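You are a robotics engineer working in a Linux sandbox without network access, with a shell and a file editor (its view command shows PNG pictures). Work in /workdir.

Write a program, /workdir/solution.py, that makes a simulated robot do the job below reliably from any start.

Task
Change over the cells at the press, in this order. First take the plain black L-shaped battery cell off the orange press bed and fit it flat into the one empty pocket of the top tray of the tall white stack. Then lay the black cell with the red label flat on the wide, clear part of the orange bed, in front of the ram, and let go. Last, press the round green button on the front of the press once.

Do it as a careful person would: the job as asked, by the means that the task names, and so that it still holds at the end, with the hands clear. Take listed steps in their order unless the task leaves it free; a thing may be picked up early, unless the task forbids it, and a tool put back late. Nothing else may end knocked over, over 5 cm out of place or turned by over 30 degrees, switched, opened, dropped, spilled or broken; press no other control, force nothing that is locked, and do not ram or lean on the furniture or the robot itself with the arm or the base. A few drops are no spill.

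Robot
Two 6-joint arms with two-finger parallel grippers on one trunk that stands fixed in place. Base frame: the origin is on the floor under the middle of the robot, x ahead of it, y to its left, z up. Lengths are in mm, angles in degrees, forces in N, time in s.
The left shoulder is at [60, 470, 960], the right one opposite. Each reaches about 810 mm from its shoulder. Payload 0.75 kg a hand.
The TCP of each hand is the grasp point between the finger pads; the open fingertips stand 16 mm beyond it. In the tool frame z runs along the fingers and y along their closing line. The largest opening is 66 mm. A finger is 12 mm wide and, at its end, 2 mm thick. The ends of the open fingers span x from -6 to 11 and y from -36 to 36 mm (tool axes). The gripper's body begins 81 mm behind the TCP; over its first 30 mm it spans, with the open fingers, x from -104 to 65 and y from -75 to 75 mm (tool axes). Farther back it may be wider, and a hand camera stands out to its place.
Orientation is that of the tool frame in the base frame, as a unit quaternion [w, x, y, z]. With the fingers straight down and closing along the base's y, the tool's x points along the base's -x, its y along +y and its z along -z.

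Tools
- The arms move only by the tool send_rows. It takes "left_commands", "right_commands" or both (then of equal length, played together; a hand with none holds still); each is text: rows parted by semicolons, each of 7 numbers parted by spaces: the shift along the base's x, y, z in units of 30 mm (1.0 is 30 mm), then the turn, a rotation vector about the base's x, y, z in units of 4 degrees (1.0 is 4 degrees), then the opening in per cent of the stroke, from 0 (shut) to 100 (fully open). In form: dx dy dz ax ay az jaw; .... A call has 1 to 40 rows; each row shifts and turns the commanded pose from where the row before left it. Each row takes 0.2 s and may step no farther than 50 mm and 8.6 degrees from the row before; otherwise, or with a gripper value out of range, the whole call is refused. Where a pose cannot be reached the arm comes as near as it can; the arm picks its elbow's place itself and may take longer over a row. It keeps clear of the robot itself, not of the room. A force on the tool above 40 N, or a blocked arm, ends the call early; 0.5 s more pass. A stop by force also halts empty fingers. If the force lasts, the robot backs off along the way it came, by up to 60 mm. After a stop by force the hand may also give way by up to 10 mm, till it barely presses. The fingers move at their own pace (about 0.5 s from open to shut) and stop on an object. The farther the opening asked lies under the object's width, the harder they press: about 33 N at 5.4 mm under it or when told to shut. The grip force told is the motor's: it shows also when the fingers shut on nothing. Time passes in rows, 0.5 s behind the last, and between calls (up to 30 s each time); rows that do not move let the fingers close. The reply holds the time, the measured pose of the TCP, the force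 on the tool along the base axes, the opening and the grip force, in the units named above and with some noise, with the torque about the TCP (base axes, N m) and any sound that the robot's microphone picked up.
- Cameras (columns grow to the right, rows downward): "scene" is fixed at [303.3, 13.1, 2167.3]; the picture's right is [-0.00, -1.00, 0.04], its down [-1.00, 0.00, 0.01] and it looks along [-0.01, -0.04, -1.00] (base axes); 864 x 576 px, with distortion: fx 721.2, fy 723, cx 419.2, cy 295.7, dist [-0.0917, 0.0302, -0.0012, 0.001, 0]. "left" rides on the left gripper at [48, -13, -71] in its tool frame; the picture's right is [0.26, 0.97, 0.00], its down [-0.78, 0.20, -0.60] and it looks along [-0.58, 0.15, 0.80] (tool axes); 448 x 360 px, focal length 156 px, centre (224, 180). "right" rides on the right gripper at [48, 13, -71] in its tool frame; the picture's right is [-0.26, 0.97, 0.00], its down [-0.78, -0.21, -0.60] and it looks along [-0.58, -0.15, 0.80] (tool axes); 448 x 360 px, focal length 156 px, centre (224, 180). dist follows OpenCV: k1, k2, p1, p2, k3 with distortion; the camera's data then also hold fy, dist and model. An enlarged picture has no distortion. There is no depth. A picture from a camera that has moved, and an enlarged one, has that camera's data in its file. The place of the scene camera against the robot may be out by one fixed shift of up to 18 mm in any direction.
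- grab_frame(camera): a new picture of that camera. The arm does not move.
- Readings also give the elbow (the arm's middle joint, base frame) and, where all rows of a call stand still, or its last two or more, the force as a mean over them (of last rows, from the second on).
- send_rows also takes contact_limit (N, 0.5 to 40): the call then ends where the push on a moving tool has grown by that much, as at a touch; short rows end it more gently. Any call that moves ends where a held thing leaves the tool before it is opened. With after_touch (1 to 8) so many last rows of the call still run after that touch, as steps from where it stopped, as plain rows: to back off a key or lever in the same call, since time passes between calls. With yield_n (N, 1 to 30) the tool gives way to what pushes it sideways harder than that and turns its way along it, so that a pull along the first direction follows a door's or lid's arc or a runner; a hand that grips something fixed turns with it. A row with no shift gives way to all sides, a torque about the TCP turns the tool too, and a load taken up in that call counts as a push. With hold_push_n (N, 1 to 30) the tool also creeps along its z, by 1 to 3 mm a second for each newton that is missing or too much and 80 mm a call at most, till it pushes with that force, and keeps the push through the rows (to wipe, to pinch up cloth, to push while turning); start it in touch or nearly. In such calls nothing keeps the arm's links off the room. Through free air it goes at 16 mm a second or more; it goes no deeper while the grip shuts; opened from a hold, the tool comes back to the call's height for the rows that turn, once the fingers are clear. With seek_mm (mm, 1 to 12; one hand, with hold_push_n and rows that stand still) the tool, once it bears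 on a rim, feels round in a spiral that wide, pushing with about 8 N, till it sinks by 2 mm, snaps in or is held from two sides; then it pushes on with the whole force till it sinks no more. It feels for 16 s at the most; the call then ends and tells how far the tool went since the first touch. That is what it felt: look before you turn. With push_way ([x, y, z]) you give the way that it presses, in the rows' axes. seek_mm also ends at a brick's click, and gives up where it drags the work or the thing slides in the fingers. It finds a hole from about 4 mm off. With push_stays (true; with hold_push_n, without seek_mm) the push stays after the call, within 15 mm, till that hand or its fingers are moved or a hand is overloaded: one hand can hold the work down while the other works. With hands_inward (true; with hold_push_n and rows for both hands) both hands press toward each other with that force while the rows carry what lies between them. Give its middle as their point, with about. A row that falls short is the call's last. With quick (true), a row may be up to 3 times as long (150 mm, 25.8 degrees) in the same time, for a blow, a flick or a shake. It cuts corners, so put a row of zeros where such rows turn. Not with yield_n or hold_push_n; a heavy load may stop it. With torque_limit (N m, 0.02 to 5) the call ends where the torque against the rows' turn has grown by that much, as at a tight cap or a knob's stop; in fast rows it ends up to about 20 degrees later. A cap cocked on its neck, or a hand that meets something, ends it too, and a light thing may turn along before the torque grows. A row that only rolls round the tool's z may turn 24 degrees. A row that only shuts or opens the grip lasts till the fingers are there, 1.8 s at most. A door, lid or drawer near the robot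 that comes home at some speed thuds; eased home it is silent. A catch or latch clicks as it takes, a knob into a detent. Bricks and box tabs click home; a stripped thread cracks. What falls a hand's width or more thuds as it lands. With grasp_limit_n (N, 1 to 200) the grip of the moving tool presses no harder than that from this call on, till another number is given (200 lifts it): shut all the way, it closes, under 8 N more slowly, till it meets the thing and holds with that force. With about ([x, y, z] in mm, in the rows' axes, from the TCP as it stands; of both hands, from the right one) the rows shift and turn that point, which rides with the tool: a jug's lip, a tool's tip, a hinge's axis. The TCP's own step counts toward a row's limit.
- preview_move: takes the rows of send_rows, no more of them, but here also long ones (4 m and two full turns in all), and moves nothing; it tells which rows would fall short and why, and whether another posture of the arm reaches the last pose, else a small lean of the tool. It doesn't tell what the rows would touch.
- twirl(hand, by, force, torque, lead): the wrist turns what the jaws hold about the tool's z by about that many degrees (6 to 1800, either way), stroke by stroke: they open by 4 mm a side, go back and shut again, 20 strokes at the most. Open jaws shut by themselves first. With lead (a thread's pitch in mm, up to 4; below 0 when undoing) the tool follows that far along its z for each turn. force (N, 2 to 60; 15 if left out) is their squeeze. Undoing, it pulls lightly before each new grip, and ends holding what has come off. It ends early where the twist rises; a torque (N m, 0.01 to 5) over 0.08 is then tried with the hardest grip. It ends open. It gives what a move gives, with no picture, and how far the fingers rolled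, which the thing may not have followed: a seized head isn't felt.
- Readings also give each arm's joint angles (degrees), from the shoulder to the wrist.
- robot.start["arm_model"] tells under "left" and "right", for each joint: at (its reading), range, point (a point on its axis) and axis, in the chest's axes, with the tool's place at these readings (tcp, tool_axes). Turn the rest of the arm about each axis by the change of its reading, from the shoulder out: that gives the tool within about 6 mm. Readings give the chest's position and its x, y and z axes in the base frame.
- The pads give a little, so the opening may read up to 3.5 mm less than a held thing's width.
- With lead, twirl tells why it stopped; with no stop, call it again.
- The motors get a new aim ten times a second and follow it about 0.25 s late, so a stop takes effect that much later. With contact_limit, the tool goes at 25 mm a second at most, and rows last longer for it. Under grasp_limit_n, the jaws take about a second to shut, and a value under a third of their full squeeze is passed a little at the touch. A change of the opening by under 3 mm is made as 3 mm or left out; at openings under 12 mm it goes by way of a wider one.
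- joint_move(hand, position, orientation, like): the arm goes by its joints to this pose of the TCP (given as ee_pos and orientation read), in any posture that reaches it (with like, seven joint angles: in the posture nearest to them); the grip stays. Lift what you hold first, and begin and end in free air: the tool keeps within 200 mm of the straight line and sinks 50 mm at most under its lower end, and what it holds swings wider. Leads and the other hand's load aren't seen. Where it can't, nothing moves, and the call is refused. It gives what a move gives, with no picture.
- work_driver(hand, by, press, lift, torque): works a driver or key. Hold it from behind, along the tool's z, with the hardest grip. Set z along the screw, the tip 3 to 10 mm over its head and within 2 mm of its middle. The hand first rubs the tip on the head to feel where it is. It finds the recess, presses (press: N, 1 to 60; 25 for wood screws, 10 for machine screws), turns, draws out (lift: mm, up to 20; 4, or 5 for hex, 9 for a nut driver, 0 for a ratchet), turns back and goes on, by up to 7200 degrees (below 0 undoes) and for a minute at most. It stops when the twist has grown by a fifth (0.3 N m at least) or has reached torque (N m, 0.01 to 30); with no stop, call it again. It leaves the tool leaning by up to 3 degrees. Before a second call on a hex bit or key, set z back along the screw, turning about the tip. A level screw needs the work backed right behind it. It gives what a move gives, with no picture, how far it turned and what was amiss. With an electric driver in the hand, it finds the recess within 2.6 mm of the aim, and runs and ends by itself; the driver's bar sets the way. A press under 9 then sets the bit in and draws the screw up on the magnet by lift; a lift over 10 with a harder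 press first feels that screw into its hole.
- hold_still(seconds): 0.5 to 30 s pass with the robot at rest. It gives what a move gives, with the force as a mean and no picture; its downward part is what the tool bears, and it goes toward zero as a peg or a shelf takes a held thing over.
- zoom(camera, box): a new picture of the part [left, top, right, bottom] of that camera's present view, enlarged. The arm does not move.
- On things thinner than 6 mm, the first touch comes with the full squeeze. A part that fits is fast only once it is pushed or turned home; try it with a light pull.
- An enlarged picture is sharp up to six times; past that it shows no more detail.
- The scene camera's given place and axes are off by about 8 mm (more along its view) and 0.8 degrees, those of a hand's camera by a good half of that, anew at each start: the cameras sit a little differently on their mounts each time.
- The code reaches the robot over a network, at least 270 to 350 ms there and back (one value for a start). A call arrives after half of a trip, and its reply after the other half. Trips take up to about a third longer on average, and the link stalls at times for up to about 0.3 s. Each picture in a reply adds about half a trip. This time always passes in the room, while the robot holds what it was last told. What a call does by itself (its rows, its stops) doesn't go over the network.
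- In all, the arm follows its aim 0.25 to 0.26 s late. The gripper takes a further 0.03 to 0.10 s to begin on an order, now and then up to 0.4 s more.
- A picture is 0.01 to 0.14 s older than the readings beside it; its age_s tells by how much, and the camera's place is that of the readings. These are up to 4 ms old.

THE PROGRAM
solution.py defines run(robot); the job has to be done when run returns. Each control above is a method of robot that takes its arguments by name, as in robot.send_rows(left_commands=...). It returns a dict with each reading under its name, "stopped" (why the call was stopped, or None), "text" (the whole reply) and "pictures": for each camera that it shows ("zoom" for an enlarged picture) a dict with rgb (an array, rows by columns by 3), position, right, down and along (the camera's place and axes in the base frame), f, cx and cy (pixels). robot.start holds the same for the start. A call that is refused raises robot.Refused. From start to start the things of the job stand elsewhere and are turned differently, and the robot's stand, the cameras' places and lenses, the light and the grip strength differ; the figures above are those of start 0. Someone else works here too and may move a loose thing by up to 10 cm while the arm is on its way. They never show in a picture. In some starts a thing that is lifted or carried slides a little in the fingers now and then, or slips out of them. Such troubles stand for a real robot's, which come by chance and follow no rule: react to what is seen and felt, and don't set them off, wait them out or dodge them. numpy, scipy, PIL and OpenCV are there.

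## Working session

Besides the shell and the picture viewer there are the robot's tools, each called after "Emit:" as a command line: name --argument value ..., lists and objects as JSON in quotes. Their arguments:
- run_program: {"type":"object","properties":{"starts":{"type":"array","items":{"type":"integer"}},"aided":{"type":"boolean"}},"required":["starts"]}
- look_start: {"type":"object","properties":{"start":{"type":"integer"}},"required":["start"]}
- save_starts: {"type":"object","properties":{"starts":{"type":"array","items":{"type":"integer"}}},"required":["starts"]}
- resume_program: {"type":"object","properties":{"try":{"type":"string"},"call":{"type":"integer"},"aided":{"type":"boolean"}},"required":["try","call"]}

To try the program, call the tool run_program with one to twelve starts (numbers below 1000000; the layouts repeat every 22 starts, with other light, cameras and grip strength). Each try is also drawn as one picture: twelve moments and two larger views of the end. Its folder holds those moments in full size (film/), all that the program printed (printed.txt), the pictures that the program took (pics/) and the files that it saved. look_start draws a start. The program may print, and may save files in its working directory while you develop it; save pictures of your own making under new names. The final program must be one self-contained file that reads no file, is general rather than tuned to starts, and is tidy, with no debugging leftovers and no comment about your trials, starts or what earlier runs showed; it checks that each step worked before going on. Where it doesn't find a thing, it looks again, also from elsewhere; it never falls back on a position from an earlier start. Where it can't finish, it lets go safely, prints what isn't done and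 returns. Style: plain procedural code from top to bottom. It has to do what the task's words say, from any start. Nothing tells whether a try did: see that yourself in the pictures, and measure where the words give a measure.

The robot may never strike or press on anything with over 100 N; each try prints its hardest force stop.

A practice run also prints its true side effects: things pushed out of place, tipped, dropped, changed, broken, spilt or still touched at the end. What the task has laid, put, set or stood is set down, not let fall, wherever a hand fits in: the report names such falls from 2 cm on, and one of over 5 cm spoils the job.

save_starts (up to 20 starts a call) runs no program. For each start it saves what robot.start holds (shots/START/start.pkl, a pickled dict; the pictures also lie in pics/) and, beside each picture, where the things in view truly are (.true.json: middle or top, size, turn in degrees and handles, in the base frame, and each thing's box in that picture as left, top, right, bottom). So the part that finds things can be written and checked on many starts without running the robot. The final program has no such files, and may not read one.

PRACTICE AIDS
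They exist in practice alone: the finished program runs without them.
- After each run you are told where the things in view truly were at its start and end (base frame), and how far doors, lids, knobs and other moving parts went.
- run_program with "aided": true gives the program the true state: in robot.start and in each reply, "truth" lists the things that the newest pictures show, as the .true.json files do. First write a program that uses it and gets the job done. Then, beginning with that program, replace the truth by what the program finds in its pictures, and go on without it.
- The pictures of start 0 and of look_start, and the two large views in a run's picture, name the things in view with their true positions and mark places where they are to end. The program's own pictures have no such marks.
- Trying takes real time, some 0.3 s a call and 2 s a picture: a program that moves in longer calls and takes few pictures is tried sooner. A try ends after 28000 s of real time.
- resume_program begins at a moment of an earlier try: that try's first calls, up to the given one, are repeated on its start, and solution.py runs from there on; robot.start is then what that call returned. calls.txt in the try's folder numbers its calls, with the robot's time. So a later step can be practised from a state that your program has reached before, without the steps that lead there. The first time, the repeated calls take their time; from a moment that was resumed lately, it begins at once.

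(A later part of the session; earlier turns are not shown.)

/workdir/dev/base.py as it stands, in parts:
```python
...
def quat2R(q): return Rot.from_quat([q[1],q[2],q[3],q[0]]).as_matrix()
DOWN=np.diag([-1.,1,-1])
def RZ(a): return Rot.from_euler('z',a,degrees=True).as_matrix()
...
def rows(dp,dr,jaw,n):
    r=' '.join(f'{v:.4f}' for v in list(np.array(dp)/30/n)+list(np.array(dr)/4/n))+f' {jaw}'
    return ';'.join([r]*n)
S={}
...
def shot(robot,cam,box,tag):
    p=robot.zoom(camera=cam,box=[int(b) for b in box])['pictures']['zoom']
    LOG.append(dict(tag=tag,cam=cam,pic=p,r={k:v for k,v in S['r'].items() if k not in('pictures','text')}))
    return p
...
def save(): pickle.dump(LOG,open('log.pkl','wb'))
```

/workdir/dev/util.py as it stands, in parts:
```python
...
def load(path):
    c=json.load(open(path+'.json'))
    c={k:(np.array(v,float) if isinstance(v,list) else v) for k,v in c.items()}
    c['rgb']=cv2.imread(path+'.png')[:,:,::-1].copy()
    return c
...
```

Emit:
run_program --starts '[7,2]' --aided true

```text
start 7: the program ran to its end; ended at 62 s after 53 calls; force stops 0; side effects: none; picture: runs/005_start7/film.png
truly, at the start (base frame, mm): battery cell middle [418.0, 12.0, 877.0], turned -95.0 degrees; top tray middle right pocket top [429.0, 201.0, 860.0], turned -89.0 degrees; red-flagged battery cell middle [390.0, -340.0, 762.0], turned -90.0 degrees; orange press bed top [425.0, -2.0, 875.0], turned -90.0 degrees; green press button middle [368.0, -110.0, 836.0], slid to -0.0 (shut 0.0, open 3.0); cell tabs middle [368.0, 169.0, 863.0], turned to 12.7 degrees (shut 0.0, open 20.0); battery cell middle [330.0, 199.0, 862.0], turned -89.0 degrees; cell tabs middle [452.0, -22.0, 878.0], turned to 18.0 degrees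 (shut 0.0, open 20.0); counter reset button middle [371.0, -58.0, 836.0], slid to -0.0 (shut 0.0, open 2.0); press ram middle [529.0, -50.0, 931.0], slid to 0.0 (shut 0.0, open 10.0); cell tray middle [426.0, 263.0, 861.0], turned -89.0 degrees; cell tabs middle [364.0, 293.0, 863.0], turned to 17.4 degrees (shut 0.0, open 20.0); battery cell middle [528.0, 203.0, 862.0], turned -89.0 degrees; cell tray middle [426.0, 263.0, 852.0], turned -89.0 degrees; cell tray middle [426.0, 263.0, 842.0], turned -89.0 degrees; cell tray middle [426.0, 263.0, 833.0], turned -89.0 degrees
truly, at the end (base frame, mm): battery cell middle [418.0, 12.0, 877.0], turned -95.0 degrees; top tray middle right pocket top [429.0, 201.0, 860.0], turned -89.0 degrees; red-flagged battery cell middle [390.0, -340.0, 762.0], turned -90.0 degrees; orange press bed top [425.0, -2.0, 875.0], turned -90.0 degrees; green press button middle [368.0, -110.0, 836.0], slid to -0.0 (shut 0.0, open 3.0); counter reset button middle [371.0, -58.0, 836.0], slid to -0.0 (shut 0.0, open 2.0); cell tabs middle [452.0, -22.0, 878.0], turned to 18.0 degrees (shut 0.0, open 20.0); press ram middle [529.0, -50.0, 931.0], slid to 0.0 (shut 0.0, open 10.0); press power switch middle [348.0, -120.0, 789.0], turned to 22.0 degrees (shut -22.0, open 22.0); cell tabs middle [368.0, 169.0, 863.0], turned to 12.7 degrees (shut 0.0, open 20.0); battery cell middle [330.0, 199.0, 862.0], turned -89.0 degrees; battery cell middle [528.0, 203.0, 862.0], turned -89.0 degrees; cell tabs middle [565.0, 173.0, 863.0], turned to 16.5 degrees (shut 0.0, open 20.0); cell tray middle [426.0, 263.0, 861.0], turned -89.0 degrees; cell tray middle [426.0, 263.0, 852.0], turned -89.0 degrees; cell tray middle [426.0, 263.0, 842.0], turned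 -89.0 degrees
truly, parts that move: green press button slides from 0 (shut) to 3 (open) mm: -0 at the start, -0 to -0 on the way, -0 at the end; cell tabs turns from 0 (shut) to 20 (open) degrees: 12.7 at the start, 12.7 to 12.7 on the way, 12.7 at the end; cell tabs turns from 0 (shut) to 20 (open) degrees: 18 at the start, 18 to 18 on the way, 18 at the end; counter reset button slides from 0 (shut) to 2 (open) mm: -0 at the start, -0 to -0 on the way, -0 at the end; press ram slides from 0 (shut) to 10 (open) mm: 0 at the start, 0 to 0 on the way, 0 at the end; cell tabs turns from 0 (shut) to 20 (open) degrees: 17.4 at the start, 17.4 to 17.4 on the way, 17.4 at the end; cell tabs turns from 0 (shut) to 20 (open) degrees: -0 at the start, -0 to -0 on the way, -0 at the end; press power switch turns from -22 (shut) to 22 (open) degrees: 22 at the start, 22 to 22 on the way, 22 at the end
left 0 err [ 1.5  1.2 -4.2] [1.03 0.   0.11] None [-7.3, -2.4, -8.7]
right 0 err [-4.1 -0.6  0.5] [-0.57 -0.46  0.  ] None [12.7, -3.1, 4.2]
left 0 err [ 0.  -2.6  1.6] [ 0.49 -0.65 -0.97] None [-13.8, 10.0, -9.6]
left 1 err [-0.7  0.4 -0.4] [-0.16 -0.16  0.4 ] None [-14.3, 11.3, -8.1]
left 0 err [-0.6  1.4  1.6] [-0.32 -0.32  0.65] None [8.1, -6.0, 5.2]
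left 1 err [0.1 1.3 5.7] [-0.41 -0.24 -0.16] None [11.5, -8.5, 4.0]
left 2 err [0.1 0.9 6.6] [-0.57 -0.41 -0.16] None [17.0, -14.3, 3.3]
left 0 err [ 1.1 -1.  -6.6] [ 0.32  0.16 -0.16] None [11.3, -8.7, 2.3]
left 1 err [ 0.6 -0.7 -3.4] [0.65 0.49 0.32] None [7.7, -6.3, 4.1]
left 2 err [ 0.6 -0.9 -3.3] [ 0.65  0.49 -0.16] None [-6.1, 4.1, 0.0]
left 0 err [-1.6 -0.1 -4.7] [-0.    0.16 -0.16] None [2.5, -0.8, 6.0]
left 1 err [-0.1  0.3 -0.1] [-0.    0.16 -0.16] None [2.9, -0.1, 6.3]
left 2 err [0.2 0.2 2. ] [-0.16 -0.    0.16] None [-5.9, 5.4, 1.3]
left 0 err [ 0.4  1.  -2.5] [-0.08 -0.08  0.32] None [1.0, -2.3, 6.2]
left 1 err [0.8 0.3 1.5] [0. 0. 0.] None [2.9, -2.5, 5.1]
left 2 err [0.6 0.3 1.8] [0. 0. 0.] None [-3.3, 1.2, 2.3]
left 0 err [ 0.7 -0.6  1.9] [-0.08 -0.08 -0.16] None [-7.8, 5.6, -0.9]
left 0 err [ 0.8 -1.2  1.2] [-0.16 -0.32 -0.16] None [-12.6, 9.0, -2.7]
left 0 err [ 0.1 -1.8  0.7] [-0.32 -0.16  0.16] None [-10.5, 8.2, -1.5]
left 0 err [-1.2 -0.5  0.4] [-0.08  0.08  0.16] None [0.1, 0.9, 1.1]
left 0 err [-0.9  0.   0.5] [ 0.08  0.08 -0.16] None [-5.3, 4.6, -0.9]
left 0 err [-0.7  0.4  0.4] [ 0.16  0.   -0.32] None [-2.6, 2.6, -0.8]
left 0 err [ 0.4  2.3 13.5] [-2.75 -1.72  0.8 ] None [2.7, -2.6, -7.8]
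left 1 err [-0.9  2.7 -3.8] [ 0.    0.46 -0.23] None [15.2, -12.4, 2.9]
left 0 err [ 0.1  1.  -1.2] [-3.24 -0.16  0.32] None [13.8, -10.2, 0.3]
left 1 err [ 0.3 -1.4 -0.7] [-0.41  0.24 -0.81] None [15.7, -11.7, 2.9]
left 0 err [  1.5  -1.2 -16.6] [ 1.46  1.78 -0.16] None [1.6, -1.4, 5.8]
left 1 err [ 2.4 -2.   4.6] [-0.   -0.49  0.32] None [-13.5, 8.0, -2.8]
left 0 err [-1.8  1.8 16.2] [-0.92 -2.41 -0.34] None [0.0, -0.3, -8.6]
left 0 err [ -4.4 -13.6 -10.5] [0.57 1.15 0.34] None [-6.1, 11.3, -2.0]
left 1 err [ -3.8 -11.5  -8.9] [0.69 1.26 0.23] None [-7.9, 12.1, -0.8]
left 0 err [ 0.9 -2.5 19.2] [-2.06 -0.92  0.11] None [14.2, -21.6, 1.2]
left 1 err [0.9 0.9 6.9] [-0.34 -0.46 -0.34] None [0.0, -0.4, -7.7]

start 2: the program ran to its end; ended at 66 s after 53 calls; force stops 0; side effects: none; picture: runs/005_start2/film.png
truly, at the start (base frame, mm): battery cell middle [411.0, 37.0, 877.0], turned 0.0 degrees; top tray middle right pocket top [429.0, 251.0, 860.0], turned -89.0 degrees; red-flagged battery cell middle [390.0, -290.0, 762.0], turned -90.0 degrees; orange press bed top [425.0, 48.0, 875.0], turned -90.0 degrees; green press button middle [368.0, -60.0, 836.0], slid to -0.0 (shut 0.0, open 3.0); cell tabs middle [442.0, 74.0, 878.0], turned to 18.0 degrees (shut 0.0, open 20.0); press power switch middle [348.0, -70.0, 789.0], turned to 22.0 degrees (shut -22.0, open 22.0); press ram middle [529.0, 0.0, 931.0], slid to 0.0 (shut 0.0, open 10.0); cell tabs middle [368.0, 219.0, 863.0], turned to 12.7 degrees (shut 0.0, open 20.0); battery cell middle [330.0, 249.0, 862.0], turned -89.0 degrees; cell tabs middle [427.0, -321.0, 762.0], turned to -0.0 degrees (shut 0.0, open 20.0); cell tabs middle [364.0, 343.0, 863.0], turned to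 17.4 degrees (shut 0.0, open 20.0); cell tray middle [426.0, 313.0, 861.0], turned -89.0 degrees; cell tray middle [426.0, 313.0, 852.0], turned -89.0 degrees; battery cell middle [327.0, 372.0, 862.0], turned -89.0 degrees; battery cell middle [528.0, 253.0, 862.0], turned -89.0 degrees
truly, at the end (base frame, mm): battery cell middle [411.0, 37.0, 877.0], turned 0.0 degrees; top tray middle right pocket top [429.0, 251.0, 860.0], turned -89.0 degrees; red-flagged battery cell middle [390.0, -290.0, 762.0], turned -90.0 degrees; orange press bed top [425.0, 48.0, 875.0], turned -90.0 degrees; green press button middle [368.0, -60.0, 836.0], slid to -0.0 (shut 0.0, open 3.0); cell tabs middle [442.0, 74.0, 878.0], turned to 18.0 degrees (shut 0.0, open 20.0); counter reset button middle [371.0, -8.0, 836.0], slid to -0.0 (shut 0.0, open 2.0); press ram middle [529.0, 0.0, 931.0], slid to 0.0 (shut 0.0, open 10.0); cell tabs middle [368.0, 219.0, 863.0], turned to 12.7 degrees (shut 0.0, open 20.0); battery cell middle [330.0, 249.0, 862.0], turned -89.0 degrees; battery cell middle [528.0, 253.0, 862.0], turned -89.0 degrees; cell tabs middle [565.0, 223.0, 863.0], turned to 16.5 degrees (shut 0.0, open 20.0); cell tray middle [426.0, 313.0, 861.0], turned -89.0 degrees; cell tray middle [426.0, 313.0, 852.0], turned -89.0 degrees; cell tray middle [426.0, 313.0, 842.0], turned -89.0 degrees; cell tray middle [426.0, 313.0, 833.0], turned -89.0 degrees
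truly, parts that move: green press button slides from 0 (shut) to 3 (open) mm: -0 at the start, -0 to -0 on the way, -0 at the end; cell tabs turns from 0 (shut) to 20 (open) degrees: 18 at the start, 18 to 18 on the way, 18 at the end; press power switch turns from -22 (shut) to 22 (open) degrees: 22 at the start, 22 to 22 on the way, 22 at the end; press ram slides from 0 (shut) to 10 (open) mm: 0 at the start, 0 to 0 on the way, 0 at the end; cell tabs turns from 0 (shut) to 20 (open) degrees: 12.7 at the start, 12.7 to 12.7 on the way, 12.7 at the end; cell tabs turns from 0 (shut) to 20 (open) degrees: -0 at the start, -0 to -0 on the way, -0 at the end; cell tabs turns from 0 (shut) to 20 (open) degrees: 17.4 at the start, 17.4 to 17.4 on the way, 17.4 at the end; cell tabs turns from 0 (shut) to 20 (open) degrees: 17.4 at the start, 17.4 to 17.4 on the way, 17.4 at the end
left 0 err [ 4.7  0.9 -4.6] [ 1.03 -0.69  0.23] None [-9.6, -3.9, -7.3]
right 0 err [ 1.9 -0.6 -2.3] [-0.69  0.   -0.11] None [-9.7, 2.7, -9.4]
left 0 err [-1.  -4.9  2.5] [ 0.57 -0.41 -0.65] None [-14.7, 8.9, -9.4]
left 1 err [ 0.   0.3 -0.5] [ 0.32 -0.32  0.32] None [-14.3, 9.6, -10.1]
left 0 err [-2.3  1.4 -6.5] [0.16 0.49 0.4 ] None [3.7, -1.7, 7.0]
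left 1 err [0.3 0.6 1.8] [ 0.    0.   -0.16] None [4.8, -2.4, 7.1]
left 2 err [0.3 0.4 2.2] [-0.24  0.08 -0.16] None [-2.9, 2.9, 0.5]
left 0 err [ 0.7  0.5 -4.2] [-0.16  0.16 -0.16] None [3.7, -1.7, 6.3]
left 1 err [0.2 0.6 1.3] [ 0.   -0.16  0.4 ] None [2.1, -1.4, 6.6]
left 2 err [0.2 0.3 3.2] [ 0.   -0.32  0.16] None [5.5, -4.2, 5.7]
left 0 err [-1.1 -0.8 -4.7] [ 0.08  0.41 -0.16] None [3.6, -2.3, 5.3]
left 1 err [-0.2 -0.1  0.9] [ 0.24  0.08 -0.16] None [3.7, -2.7, 6.9]
left 2 err [ 0.  -0.3  2.8] [ 0.08 -0.24 -0.16] None [-3.6, 1.9, 1.1]
left 0 err [ 0.1 -0.6 -2.2] [ 0.    0.   -0.08] None [4.6, -2.6, 6.8]
left 1 err [ 0.3 -0.3  0. ] [0. 0. 0.] None [3.4, -1.8, 7.1]
left 2 err [ 0.7 -0.2  1.5] [-0.08 -0.24  0.  ] None [-0.8, 2.1, 4.5]
left 0 err [ 0.8 -0.1  1.7] [-0.08 -0.24  0.  ] None [-7.3, 5.9, 0.3]
left 0 err [ 0.6 -0.2  1.7] [-0.41  0.08  0.  ] None [-7.2, 5.2, -0.4]
left 0 err [1.1 1.3 1.6] [-0.16 -0.16  0.16] None [-1.4, -0.5, 1.4]
left 0 err [ 0.9 -0.1  1. ] [-0.24 -0.41  0.32] None [-11.3, 6.0, -4.8]
left 0 err [-1.5  0.4  0.9] [0.24 0.08 0.08] None [8.7, -5.4, 2.3]
left 0 err [-0.7 -0.6  2.1] [ 0.    0.   -0.16] None [6.7, -3.6, -0.6]
left 0 err [ 0.2 -1.2  8.6] [-2.75 -1.6   0.11] None [-1.9, 2.7, -9.3]
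left 1 err [-1.3  3.4 -4.6] [ 0.    0.34 -0.46] None [15.7, -11.4, 4.5]
left 0 err [-1.7  0.4 -1.6] [-2.84 -0.08  0.65] None [14.9, -9.8, 2.5]
left 1 err [ 1.7 -1.5 -1.4] [-0.65  0.   -0.49] None [15.5, -9.4, 3.4]
left 0 err [  0.3  -1.5 -12.9] [1.22 1.38 0.16] None [3.2, -2.8, 7.3]
left 1 err [ 0.7 -2.1  2.8] [ 0.16 -0.32 -0.4 ] None [-4.4, 3.4, 3.0]
left 0 err [-0.5  1.  16.9] [-0.92 -2.29 -0.23] None [-1.7, 0.5, -9.4]
left 0 err [  0.8   0.1 -11.6] [0.46 1.38 0.34] None [-15.2, 21.5, -10.5]
left 1 err [ 1.   2.6 -3.8] [0.23 0.57 0.23] None [2.0, -3.9, 6.8]
left 0 err [-2.9 -2.1 10.1] [-0.8  -0.46 -0.34] None [10.2, -13.8, 4.6]
left 1 err [-0.3 -0.6 10.9] [-0.57 -0.69 -0.11] None [8.9, -10.7, -1.8]
```

```bash
cd /workdir; cat >> dev/util.py <<'E'
import pickle,glob
def getlog(run): return pickle.load(open(glob.glob(f'runs/{run}/**/log.pkl',recursive=True)[0],'rb'))
def grid(ims,cols,W,out,labels=None):
    o=[]
    for k,im in enumerate(ims):
        s=W/im.shape[1]
        im=cv2.resize(np.ascontiguousarray(im[:,:,::-1]),(W,int(im.shape[0]*s)),interpolation=cv2.INTER_AREA if s<1 else cv2.INTER_CUBIC)
        cv2.putText(im,str(labels[k] if labels else k),(3,14),0,.5,(0,255,255),1); o.append(im)
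    H=max(i.shape[0] for i in o)
    o=[cv2.copyMakeBorder(i,0,H-i.shape[0],0,0,cv2.BORDER_CONSTANT) for i in o]
    while len(o)%cols:o.append(np.zeros_like(o[0]))
    cv2.imwrite(out,np.vstack([np.hstack(o[k:k+cols]) for k in range(0,len(o),cols)]))
E
cat > dev/t1.py <<'E'
from util import *
L=getlog('005_start7')
print([(i,l['tag']) for i,l in enumerate(L)])
ix=[3,5,7,8,10,12,13,15,16,17,18,19]
grid([L[i]['pic']['rgb'] for i in ix],4,448,'v/a.png',ix)
E
python3 dev/t1.py; ls runs/005_start7
```

```text
[(0, 'press'), (1, 'tray'), (2, 'red'), (3, 'tray'), (4, 'tray'), (5, 'tray'), (6, 'tray'), (7, 'tray'), (8, 'fing'), (9, 'fing'), (10, 'fing'), (11, 'fing'), (12, 'fing'), (13, 'tip'), (14, 'tray'), (15, 'tray'), (16, 'tray'), (17, 'bed'), (18, 'bed'), (19, 'bed')]
calls.txt
film
film.png
log.pkl
pics
printed.txt
solution.py
```

View /workdir/v/a.png

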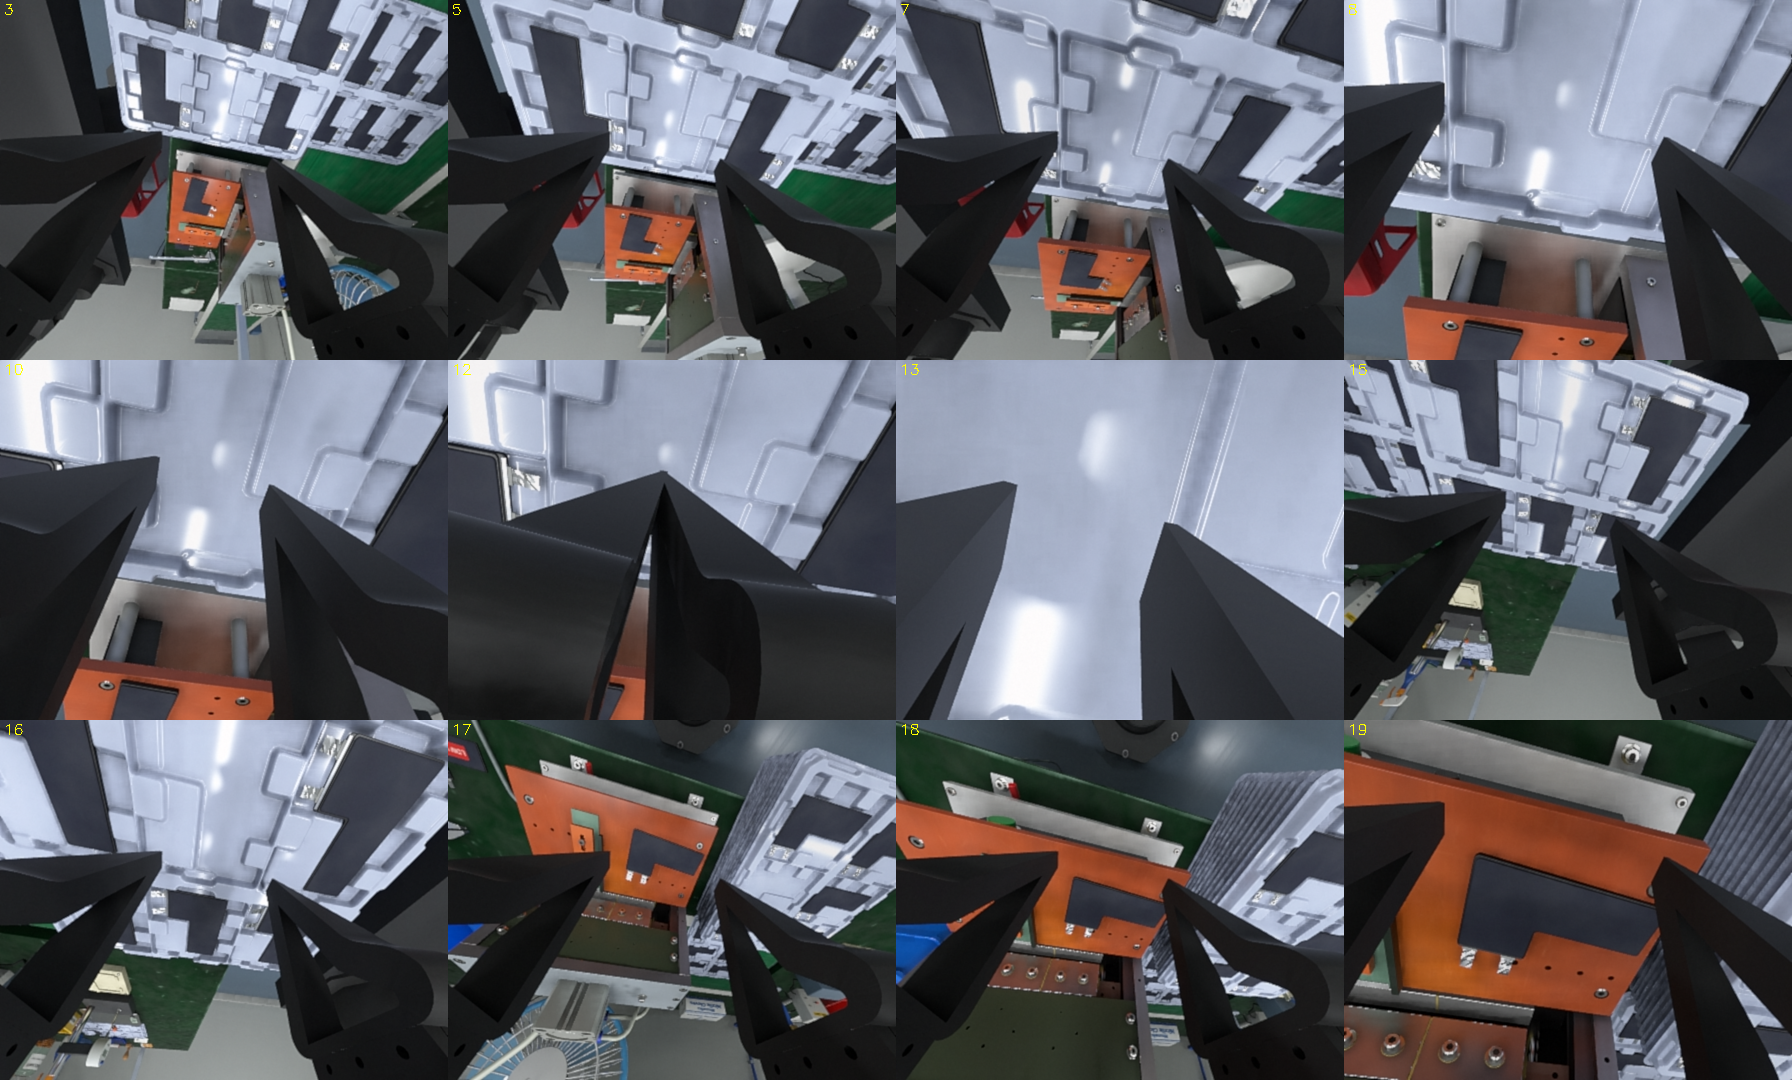

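```bash
cd /workdir; cat >> dev/base.py <<'E'
J=[0,1,3,4,5,6]
def fk(M,q):
    R=np.eye(3);t=np.zeros(3);Jp=[];Ja=[]
    for k,j in enumerate(J):
        a=np.array(M['axis'][j]);a=a/np.linalg.norm(a);p=np.array(M['point'][j])+[0,0,960]
        Ja.append(R@a);Jp.append(R@p+t)
        Q=Rot.from_rotvec(a*np.radians(q[k]-M['at'][j])).as_matrix()
        t=t+R@(p-Q@p);R=R@Q
    p=R@(np.array(M['tcp'])+[0,0,960])+t
    Jac=np.vstack([np.cross(Ja,p-np.array(Jp)).T*np.pi/180,np.array(Ja).T])
    return p,R@Rot.from_matrix(np.array(M['tool_axes']).T).as_matrix(),Jac
def ik(M,p,R,q):
    q=np.array(q,float)
    for i in range(20):
        p0,R0,Jc=fk(M,q)
        e=np.r_[p-p0,Rot.from_matrix(R@R0.T).as_rotvec(degrees=True)]
        if np.abs(e).max()<1e-4:break
        q+=np.clip(np.linalg.solve(Jc,e),-15,15)
    return q
E
cat dev/base.py - > solution.py <<'E'
def run(robot):
    S['r']=robot.start
    T={}
    for p in robot.start['truth']: T.setdefault(p['name'],p)
    bed=np.array(T['orange press bed']['top']); pk=bed+[4,203,-15]
    h='left';M=robot.start['arm_model'][h]
    cp=np.array(robot.start[h+'_ee_pos']);cR=quat2R(robot.start[h+'_orientation'])
    D=[]
    def cmd(p,R,extra=0,tag=''):
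        nonlocal cp,cR
        dp=p-cp;dr=Rot.from_matrix(R@cR.T).as_rotvec(degrees=True)
        n=int(max(1,np.ceil(np.linalg.norm(dp)/30),np.ceil(np.linalg.norm(dr)/7)))
        txt=rows(dp,dr,50,n)+''.join(';0 0 0 0 0 0 50' for k in range(extra))
        S['r']=r=robot.send_rows(left_commands=txt)
        cp,cR=p,R
        D.append(dict(p=p,R=R,tag=tag,r={k:v for k,v in r.items() if k not in('pictures',)}))
    cmd(np.array([400,pk[1],1040.]),DOWN)
    cmd(pk+[-13,0,110],RZ(-90)@DOWN)
    q0=ik(M,cp,cR,np.array(S['r'][h+'_joint angles'])[J])
    seq=[0,.25,.5,.75,1,1.25,1.5,1.75,2,2,2,2,2,1.75,1.5,1.25,1,.75,.5,.25,0,-.25,-.5,-.75,-1,-1.25,-1.5,-1.5,-1.5,2,2,2,-1.5,-1.5,-1.5,0,0,0]
    for k,s in enumerate(seq):
        q=q0+s*np.array([1,1,-1,1,1,1])*np.array([1,1,.7,1,1,1])
        p,R,_=fk(M,q); cmd(p,R,tag='stair')
        if k in (0,8,20,28,31,34): shot(robot,'left',[0,0,448,360],'tray')
    rng=np.random.default_rng(0)
    for k in range(40):
        q=q0+rng.uniform(-2,2,6)
        p,R,_=fk(M,q); cmd(p,R,extra=2*(k%2),tag='rnd')
        if k%4==0: shot(robot,'left',[0,0,448,360],'tray')
    pickle.dump((M,robot.start[h+'_joint angles'],D),open('id.pkl','wb'))
    save()
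E
sed -i 's/^        print(h,k,.*$//' solution.py
```

```text
(no output)
```

Emit:
run_program --starts '[0,3]' --aided true

```text
start 0: the program ran to its end; ended at 101 s after 96 calls; force stops 0; side effects: none; picture: runs/006_start0/film.png
truly, at the start (base frame, mm): battery cell middle [430.0, 11.0, 877.0], turned -44.0 degrees; top tray middle right pocket top [429.0, 201.0, 860.0], turned -89.0 degrees; red-flagged battery cell middle [390.0, -340.0, 762.0], turned -90.0 degrees; orange press bed top [425.0, -2.0, 875.0], turned -90.0 degrees; green press button middle [368.0, -110.0, 836.0], slid to -0.0 (shut 0.0, open 3.0); cell tabs middle [368.0, 169.0, 863.0], turned to 12.7 degrees (shut 0.0, open 20.0); battery cell middle [330.0, 199.0, 862.0], turned -89.0 degrees; cell tabs middle [478.0, 16.0, 878.0], turned to 18.0 degrees (shut 0.0, open 20.0); press ram middle [529.0, -50.0, 931.0], slid to 0.0 (shut 0.0, open 10.0); cell tray middle [426.0, 263.0, 861.0], turned -89.0 degrees; cell tabs middle [364.0, 293.0, 863.0], turned to 17.4 degrees (shut 0.0, open 20.0); cell tray middle [426.0, 263.0, 852.0], turned -89.0 degrees; battery cell middle [528.0, 203.0, 862.0], turned -89.0 degrees; cell tray middle [426.0, 263.0, 842.0], turned -89.0 degrees; cell tray middle [426.0, 263.0, 833.0], turned -89.0 degrees; battery cell middle [327.0, 322.0, 862.0], turned -89.0 degrees
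truly, at the end (base frame, mm): battery cell middle [430.0, 11.0, 877.0], turned -44.0 degrees; top tray middle right pocket top [429.0, 201.0, 860.0], turned -89.0 degrees; red-flagged battery cell middle [390.0, -340.0, 762.0], turned -90.0 degrees; orange press bed top [425.0, -2.0, 875.0], turned -90.0 degrees; green press button middle [368.0, -110.0, 836.0], slid to -0.0 (shut 0.0, open 3.0); cell tray middle [426.0, 263.0, 861.0], turned -89.0 degrees; cell tabs middle [368.0, 169.0, 863.0], turned to 12.7 degrees (shut 0.0, open 20.0); cell tray middle [426.0, 263.0, 852.0], turned -89.0 degrees; cell tray middle [426.0, 263.0, 842.0], turned -89.0 degrees; cell tabs middle [463.0, 295.0, 863.0], turned to 17.4 degrees (shut 0.0, open 20.0); battery cell middle [528.0, 203.0, 862.0], turned -89.0 degrees; cell tabs middle [364.0, 293.0, 863.0], turned to 17.4 degrees (shut 0.0, open 20.0); battery cell middle [330.0, 199.0, 862.0], turned -89.0 degrees; cell tray middle [426.0, 263.0, 833.0], turned -89.0 degrees; battery cell middle [426.0, 325.0, 862.0], turned -88.0 degrees; cell tray middle [426.0, 263.0, 823.0], turned -89.0 degrees
truly, parts that move: green press button slides from 0 (shut) to 3 (open) mm: -0 at the start, -0 to -0 on the way, -0 at the end; cell tabs turns from 0 (shut) to 20 (open) degrees: 12.7 at the start, 12.7 to 12.7 on the way, 12.7 at the end; cell tabs turns from 0 (shut) to 20 (open) degrees: 18 at the start, 18 to 18 on the way, 18 at the end; press ram slides from 0 (shut) to 10 (open) mm: 0 at the start, 0 to 0 on the way, 0 at the end; cell tabs turns from 0 (shut) to 20 (open) degrees: 17.4 at the start, 17.4 to 17.4 on the way, 17.4 at the end; cell tabs turns from 0 (shut) to 20 (open) degrees: 17.4 at the start, 17.4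 to 17.4 on the way, 17.4 at the end

start 3: the program ran to its end; ended at 103 s after 96 calls; force stops 0; side effects: none; picture: runs/006_start3/film.png
truly, at the start (base frame, mm): battery cell middle [422.0, 44.0, 877.0], turned -15.0 degrees; top tray middle right pocket top [429.0, 251.0, 860.0], turned -89.0 degrees; red-flagged battery cell middle [390.0, -290.0, 762.0], turned -90.0 degrees; orange press bed top [425.0, 48.0, 875.0], turned -90.0 degrees; green press button middle [368.0, -60.0, 836.0], slid to -0.0 (shut 0.0, open 3.0); cell tabs middle [461.0, 72.0, 878.0], turned to 18.0 degrees (shut 0.0, open 20.0); cell tabs middle [368.0, 219.0, 863.0], turned to 12.7 degrees (shut 0.0, open 20.0); battery cell middle [330.0, 249.0, 862.0], turned -89.0 degrees; press ram middle [529.0, 0.0, 931.0], slid to 0.0 (shut 0.0, open 10.0); press power switch middle [348.0, -70.0, 789.0], turned to 22.0 degrees (shut -22.0, open 22.0); battery cell middle [527.0, 253.0, 862.0], turned -89.0 degrees; cell tray middle [426.0, 313.0, 861.0], turned -89.0 degrees; cell tray middle [426.0, 313.0, 852.0], turned -89.0 degrees; cell tabs middle [364.0, 343.0, 863.0], turned to 17.4 degrees (shut 0.0, open 20.0); cell tray middle [426.0, 313.0, 842.0], turned -89.0 degrees; cell tabs middle [565.0, 224.0, 863.0], turned to 16.5 degrees (shut 0.0, open 20.0)
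truly, at the end (base frame, mm): battery cell middle [422.0, 44.0, 877.0], turned -15.0 degrees; top tray middle right pocket top [429.0, 251.0, 860.0], turned -89.0 degrees; red-flagged battery cell middle [390.0, -290.0, 762.0], turned -90.0 degrees; orange press bed top [425.0, 48.0, 875.0], turned -90.0 degrees; green press button middle [368.0, -60.0, 836.0], slid to -0.0 (shut 0.0, open 3.0); cell tabs middle [368.0, 219.0, 863.0], turned to 12.7 degrees (shut 0.0, open 20.0); cell tray middle [426.0, 313.0, 861.0], turned -89.0 degrees; cell tray middle [426.0, 313.0, 852.0], turned -89.0 degrees; cell tray middle [426.0, 313.0, 842.0], turned -89.0 degrees; cell tabs middle [463.0, 345.0, 863.0], turned to 17.4 degrees (shut 0.0, open 20.0); battery cell middle [330.0, 249.0, 862.0], turned -89.0 degrees; battery cell middle [527.0, 253.0, 862.0], turned -89.0 degrees; cell tabs middle [364.0, 343.0, 863.0], turned to 17.4 degrees (shut 0.0, open 20.0); cell tray middle [426.0, 313.0, 833.0], turned -89.0 degrees; battery cell middle [425.0, 375.0, 862.0], turned -88.0 degrees; cell tray middle [426.0, 313.0, 823.0], turned -89.0 degrees
truly, parts that move: green press button slides from 0 (shut) to 3 (open) mm: -0 at the start, -0 to -0 on the way, -0 at the end; cell tabs turns from 0 (shut) to 20 (open) degrees: 18 at the start, 18 to 18 on the way, 18 at the end; cell tabs turns from 0 (shut) to 20 (open) degrees: 12.7 at the start, 12.7 to 12.7 on the way, 12.7 at the end; press ram slides from 0 (shut) to 10 (open) mm: 0 at the start, 0 to 0 on the way, 0 at the end; press power switch turns from -22 (shut) to 22 (open) degrees: 22 at the start, 22 to 22 on the way, 22 at the end; cell tabs turns from 0 (shut) to 20 (open) degrees: 17.4 at the start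, 17.4 to 17.4 on the way, 17.4 at the end; cell tabs turns from 0 (shut) to 20 (open) degrees: 16.5 at the start, 16.5 to 16.5 on the way, 16.5 at the end; cell tabs turns from 0 (shut) to 20 (open) degrees: 17.4 at the start, 17.4 to 17.4 on the way, 17.4 at the end
```

```bash
cd /workdir; cat > dev/t2.py <<'E'
from util import *
from base import fk,ik,J,quat2R
import matplotlib
E
python3 dev/t2.py; cat > dev/t2.py <<'E'
from util import *
from base import fk,ik,J,quat2R
np.set_printoptions(precision=2,suppress=True,linewidth=200)
for run in ('006_start0',):
    M,q00,D=pickle.load(open(f'runs/{run}/id.pkl','rb'))
    prev=None
    for k,d in enumerate(D[:52]):
        r=d['r'];qr=np.array(r['left_joint angles'])[J]
        qm=ik(M,np.array(r['left_ee_pos']),quat2R(r['left_orientation']),qr)
        qc=ik(M,d['p'],d['R'],qr)
        _,_,Jc=fk(M,qm)
        tau=(Jc[:3].T@np.array(r['left_contact_force']))*180/np.pi/1000+Jc[3:].T@np.array(r['left_moment'])
        if k==1: q0=qc
        if k>=1: print(k,qc-q0,'e',qc-qm,'tau',tau, (qm-qr if k<3 else ''))
E
python3 dev/t2.py
```

```text
1 [0. 0. 0. 0. 0. 0.] e [ 0.74  0.09  1.67 -1.42 -2.44  0.8 ] tau [ 0.49 -2.91 -2.73  0.18 -0.37 -0.  ] [-0.06 -0.01  0.1   0.08 -0.07 -0.05]
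2 [ 0. -0.  0. -0. -0.  0.] e [ 0.71 -0.02  1.61 -1.17 -2.34  0.81] tau [-0.49 -2.53 -2.69 -0.03 -0.5   0.02] [ 0.08 -0.   -0.04 -0.07  0.03  0.04]
3 [ 0.25  0.25 -0.17  0.25  0.25  0.25] e [ 0.97  0.1   1.34 -1.25 -2.03  1.05] tau [ 0.06 -1.21  0.43 -0.09  0.94 -0.04] 
4 [ 0.5   0.5  -0.35  0.5   0.5   0.5 ] e [ 0.77  0.15  1.25 -1.07 -2.01  0.85] tau [-0.23 -1.15  0.33 -0.21  0.67 -0.03] 
5 [ 0.75  0.75 -0.52  0.75  0.75  0.75] e [ 0.62  0.18  1.01 -1.02 -1.84  0.57] tau [-0.07 -0.17  2.44 -0.23  1.71 -0.03] 
6 [ 1.   1.  -0.7  1.   1.   1. ] e [ 0.92  0.32  0.73 -1.21 -1.56  0.95] tau [ 0.02 -0.39  1.98 -0.17  1.48 -0.04] 
7 [ 1.25  1.25 -0.87  1.25  1.25  1.25] e [ 0.72  0.35  0.58 -1.01 -1.68  0.75] tau [-0.16  0.57  3.45 -0.16  2.18 -0.01] 
8 [ 1.5   1.5  -1.05  1.5   1.5   1.5 ] e [ 0.69  0.38  0.5  -1.07 -1.67  0.77] tau [ 0.11  0.05  2.37 -0.15  1.74 -0.03] 
9 [ 1.75  1.75 -1.22  1.75  1.75  1.75] e [ 0.7   0.25  0.39 -1.11 -1.71  0.75] tau [-0.45  1.45  5.43 -0.45  3.18 -0.05] 
10 [ 2.   2.  -1.4  2.   2.   2. ] e [ 0.78  0.1   0.65 -1.05 -1.97  0.83] tau [ 0.2   1.85  5.76 -0.2   3.23 -0.08] 
11 [ 2.   2.  -1.4  2.   2.   2. ] e [ 0.74  0.05  0.74 -1.05 -2.01  0.79] tau [-0.23  0.82  3.85 -0.38  2.36 -0.07] 
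12 [ 2.   2.  -1.4  2.   2.   2. ] e [ 0.74  0.09  0.71 -1.05 -2.01  0.79] tau [ 0.22  0.78  3.68 -0.15  2.25 -0.06] 
13 [ 2.   2.  -1.4  2.   2.   2. ] e [ 0.73  0.06  0.77 -1.04 -2.05  0.95] tau [-0.01  0.85  3.74 -0.27  2.28 -0.04] 
14 [ 2.   2.  -1.4  2.   2.   2. ] e [ 0.72  0.05  0.79 -1.05 -2.05  0.94] tau [-0.08  0.36  2.92 -0.22  1.89 -0.06] 
15 [ 1.75  1.75 -1.22  1.75  1.75  1.75] e [ 0.49 -0.22  0.99 -1.18 -2.3   0.68] tau [0.36 0.78 3.64 0.22 2.35 0.03] 
16 [ 1.5   1.5  -1.05  1.5   1.5   1.5 ] e [ 0.25 -0.55  1.05 -1.26 -1.87  0.44] tau [ 0.35 -0.92 -1.72  0.34 -0.86  0.05] 
17 [ 1.25  1.25 -0.87  1.25  1.25  1.25] e [ 0.35 -0.74  1.14 -1.47 -2.23  0.54] tau [ 0.36  0.56  0.92  0.27  0.15 -0.  ] 
18 [ 1.   1.  -0.7  1.   1.   1. ] e [ 0.4  -1.05  1.4  -1.72 -2.4   0.59] tau [ 0.28 -0.71 -2.42  0.32 -1.3   0.05] 
19 [ 0.75  0.75 -0.52  0.75  0.75  0.75] e [ 0.28 -1.19  1.49 -1.17 -2.46  0.34] tau [ 0.3  -1.33 -3.64  0.32 -1.87  0.04] 
20 [ 0.5   0.5  -0.35  0.5   0.5   0.5 ] e [ 0.14 -1.52  1.54 -1.21 -2.37  0.18] tau [ 0.19 -1.07 -4.52  0.31 -2.68  0.05] 
21 [ 0.25  0.25 -0.17  0.25  0.25  0.25] e [ 0.3  -1.76  1.58 -1.35 -2.26  0.41] tau [-0.01 -0.79 -4.98  0.11 -3.2   0.04] 
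22 [ 0. -0.  0. -0. -0. -0.] e [ 0.24 -1.98  1.69 -1.38 -2.34  0.31] tau [ 0.33  0.19 -2.66  0.3  -2.03  0.03] 
23 [-0.25 -0.25  0.18 -0.25 -0.25 -0.25] e [ 0.42 -2.18  1.89 -1.61 -2.67  0.4 ] tau [ 0.21 -0.46 -4.96  0.26 -3.35  0.06] 
24 [-0.5  -0.5   0.35 -0.5  -0.5  -0.5 ] e [ 0.36 -2.13  1.68 -1.58 -2.33  0.38] tau [ 0.2  -0.16 -4.21  0.26 -2.99  0.05] 
25 [-0.75 -0.75  0.53 -0.75 -0.75 -0.75] e [ 0.2  -2.22  1.78 -1.26 -2.46  0.61] tau [ 0.05 -0.77 -5.76  0.19 -3.81  0.04] 
26 [-1.  -1.   0.7 -1.  -1.  -1. ] e [ 0.2  -2.34  1.83 -1.52 -2.61  0.46] tau [ 0.21  0.59 -3.78  0.24 -3.19  0.05] 
27 [-1.25 -1.25  0.88 -1.25 -1.25 -1.25] e [ 0.38 -2.16  1.68 -1.47 -2.58  0.58] tau [-0.3  -0.21 -5.76  0.02 -4.08  0.04] 
28 [-1.5  -1.5   1.05 -1.5  -1.5  -1.5 ] e [ 0.37 -2.02  1.42 -1.43 -2.39  0.52] tau [ 0.29 -0.48 -5.65  0.27 -3.82  0.04] 
29 [-1.5  -1.5   1.05 -1.5  -1.5  -1.5 ] e [ 0.4  -1.99  1.37 -1.43 -2.37  0.55] tau [ 0.17 -0.26 -5.14  0.21 -3.53  0.05] 
30 [-1.5  -1.5   1.05 -1.5  -1.5  -1.5 ] e [ 0.4  -1.95  1.34 -1.43 -2.37  0.55] tau [ 0.18 -0.64 -5.35  0.18 -3.56  0.06] 
31 [ 2.   2.  -1.4  2.   2.   2. ] e [ 0.95  0.48  0.22 -1.07 -1.7   1.02] tau [-0.12  1.23  5.35 -0.37  3.23 -0.06] 
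32 [ 2.   2.  -1.4  2.   2.   2. ] e [ 0.9   0.38  0.36 -1.05 -1.85  0.97] tau [-0.61  1.65  5.28 -0.52  2.94 -0.02] 
33 [ 2.   2.  -1.4  2.   2.   2. ] e [ 0.9   0.36  0.43 -1.05 -1.9   0.96] tau [-0.21  1.47  4.74 -0.39  2.65 -0.06] 
34 [-1.5  -1.5   1.05 -1.5  -1.5  -1.5 ] e [ 0.35 -1.95  1.26 -1.41 -2.41  0.66] tau [ 0.49 -0.53 -5.76  0.34 -3.88  0.02] 
35 [-1.5  -1.5   1.05 -1.5  -1.5  -1.5 ] e [ 0.47 -1.88  1.15 -1.43 -2.26  0.78] tau [ 0.55 -0.39 -5.33  0.4  -3.64  0.06] 
36 [-1.5  -1.5   1.05 -1.5  -1.5  -1.5 ] e [ 0.49 -1.85  1.13 -1.43 -2.26  0.64] tau [ 0.58 -0.04 -4.57  0.42 -3.23  0.07] 
37 [ 0. -0.  0. -0. -0. -0.] e [ 0.77 -0.32  0.09 -0.9  -1.53  1.09] tau [-0.37  1.48  2.78 -0.37  1.13 -0.07] 
38 [ 0. -0.  0. -0. -0. -0.] e [ 0.71 -0.32  0.14 -0.9  -1.57  1.03] tau [-0.2   1.94  3.59 -0.27  1.5  -0.05] 
39 [ 0. -0.  0. -0. -0. -0.] e [ 0.78 -0.27  0.06 -1.03 -1.45  1.12] tau [-0.59  1.37  2.76 -0.45  1.15 -0.05] 
40 [ 0.55 -0.92 -1.84 -1.93  1.25  1.65] e [ 0.86 -1.18  0.31 -1.55 -1.74  1.02] tau [-0.5   2.88  3.64 -0.15  1.08 -0.07] 
41 [ 0.43  0.92  0.17  1.74  1.26 -1.99] e [ 0.68  0.01  1.42 -1.03 -2.19  0.56] tau [ 0.08 -2.21 -2.49 -0.02 -0.57  0.02] 
42 [ 1.43 -1.87  0.92 -1.3   1.45  0.17] e [ 0.85 -2.25  1.64 -1.78 -2.07  1.04] tau [-0.39 -0.43 -5.89 -0.01 -4.22  0.  ] 
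43 [-0.8  -0.31 -1.89 -1.5   0.68  0.59] e [ 0.42 -0.63  1.47 -1.43 -2.8   0.99] tau [ 0.04  1.74  4.73  0.06  2.96 -0.04] 
44 [ 0.46 -0.47  1.99  1.92  0.74  0.6 ] e [ 0.58 -0.8   1.69 -0.94 -2.38  0.79] tau [-0.14 -1.6  -3.88 -0.12 -1.89 -0.07] 
45 [ 0.75 -0.44 -1.46  0.89  0.1  -0.76] e [ 0.55 -0.73  1.22 -1.62 -2.77  0.36] tau [-0.21  2.04  4.39 -0.08  2.59  0.04] 
46 [-0.06  1.56  1.74 -0.57  0.29 -0.71] e [ 0.15  0.49  1.23 -1.26 -2.06  0.51] tau [ 0.49 -2.54 -2.55  0.35 -0.42 -0.01] 
47 [ 0.38 -0.65 -0.43  1.56 -1.09  0.49] e [ 0.54 -1.73  0.64 -1.09 -2.27  0.8 ] tau [-0.65  2.34  0.7  -0.45 -0.4  -0.03] 
48 [-1.66  1.33  1.15 -1.04  1.51 -1.77] e [ 0.24  0.26  1.11 -1.46 -1.64  0.54] tau [ 0.51 -2.09 -2.15  0.39 -0.75  0.03] 
49 [-0.66 -1.4  -0.2   1.19 -1.08 -1.79] e [ 0.53 -2.2   0.83 -0.97 -2.48  0.5 ] tau [-0.48  3.34  2.11 -0.35  0.14 -0.01] 
50 [-0.38 -1.21 -1.64  0.32 -0.81  0.69] e [ 0.75 -2.01  0.6  -1.55 -2.28  1.15] tau [-0.28  3.29  2.14 -0.11  0.02 -0.04] 
51 [-1.2   1.77 -0.54 -1.58  0.52  1.71] e [ 0.24  0.64  0.49 -1.2  -1.17  0.66] tau [ 0.13 -2.2  -1.91  0.12 -0.56 -0.05] Traceback (most recent call last):
  File "/workdir/dev/t2.py", line 3, in <module>
    import matplotlib
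ModuleNotFoundError: No module named 'matplotlib'
```

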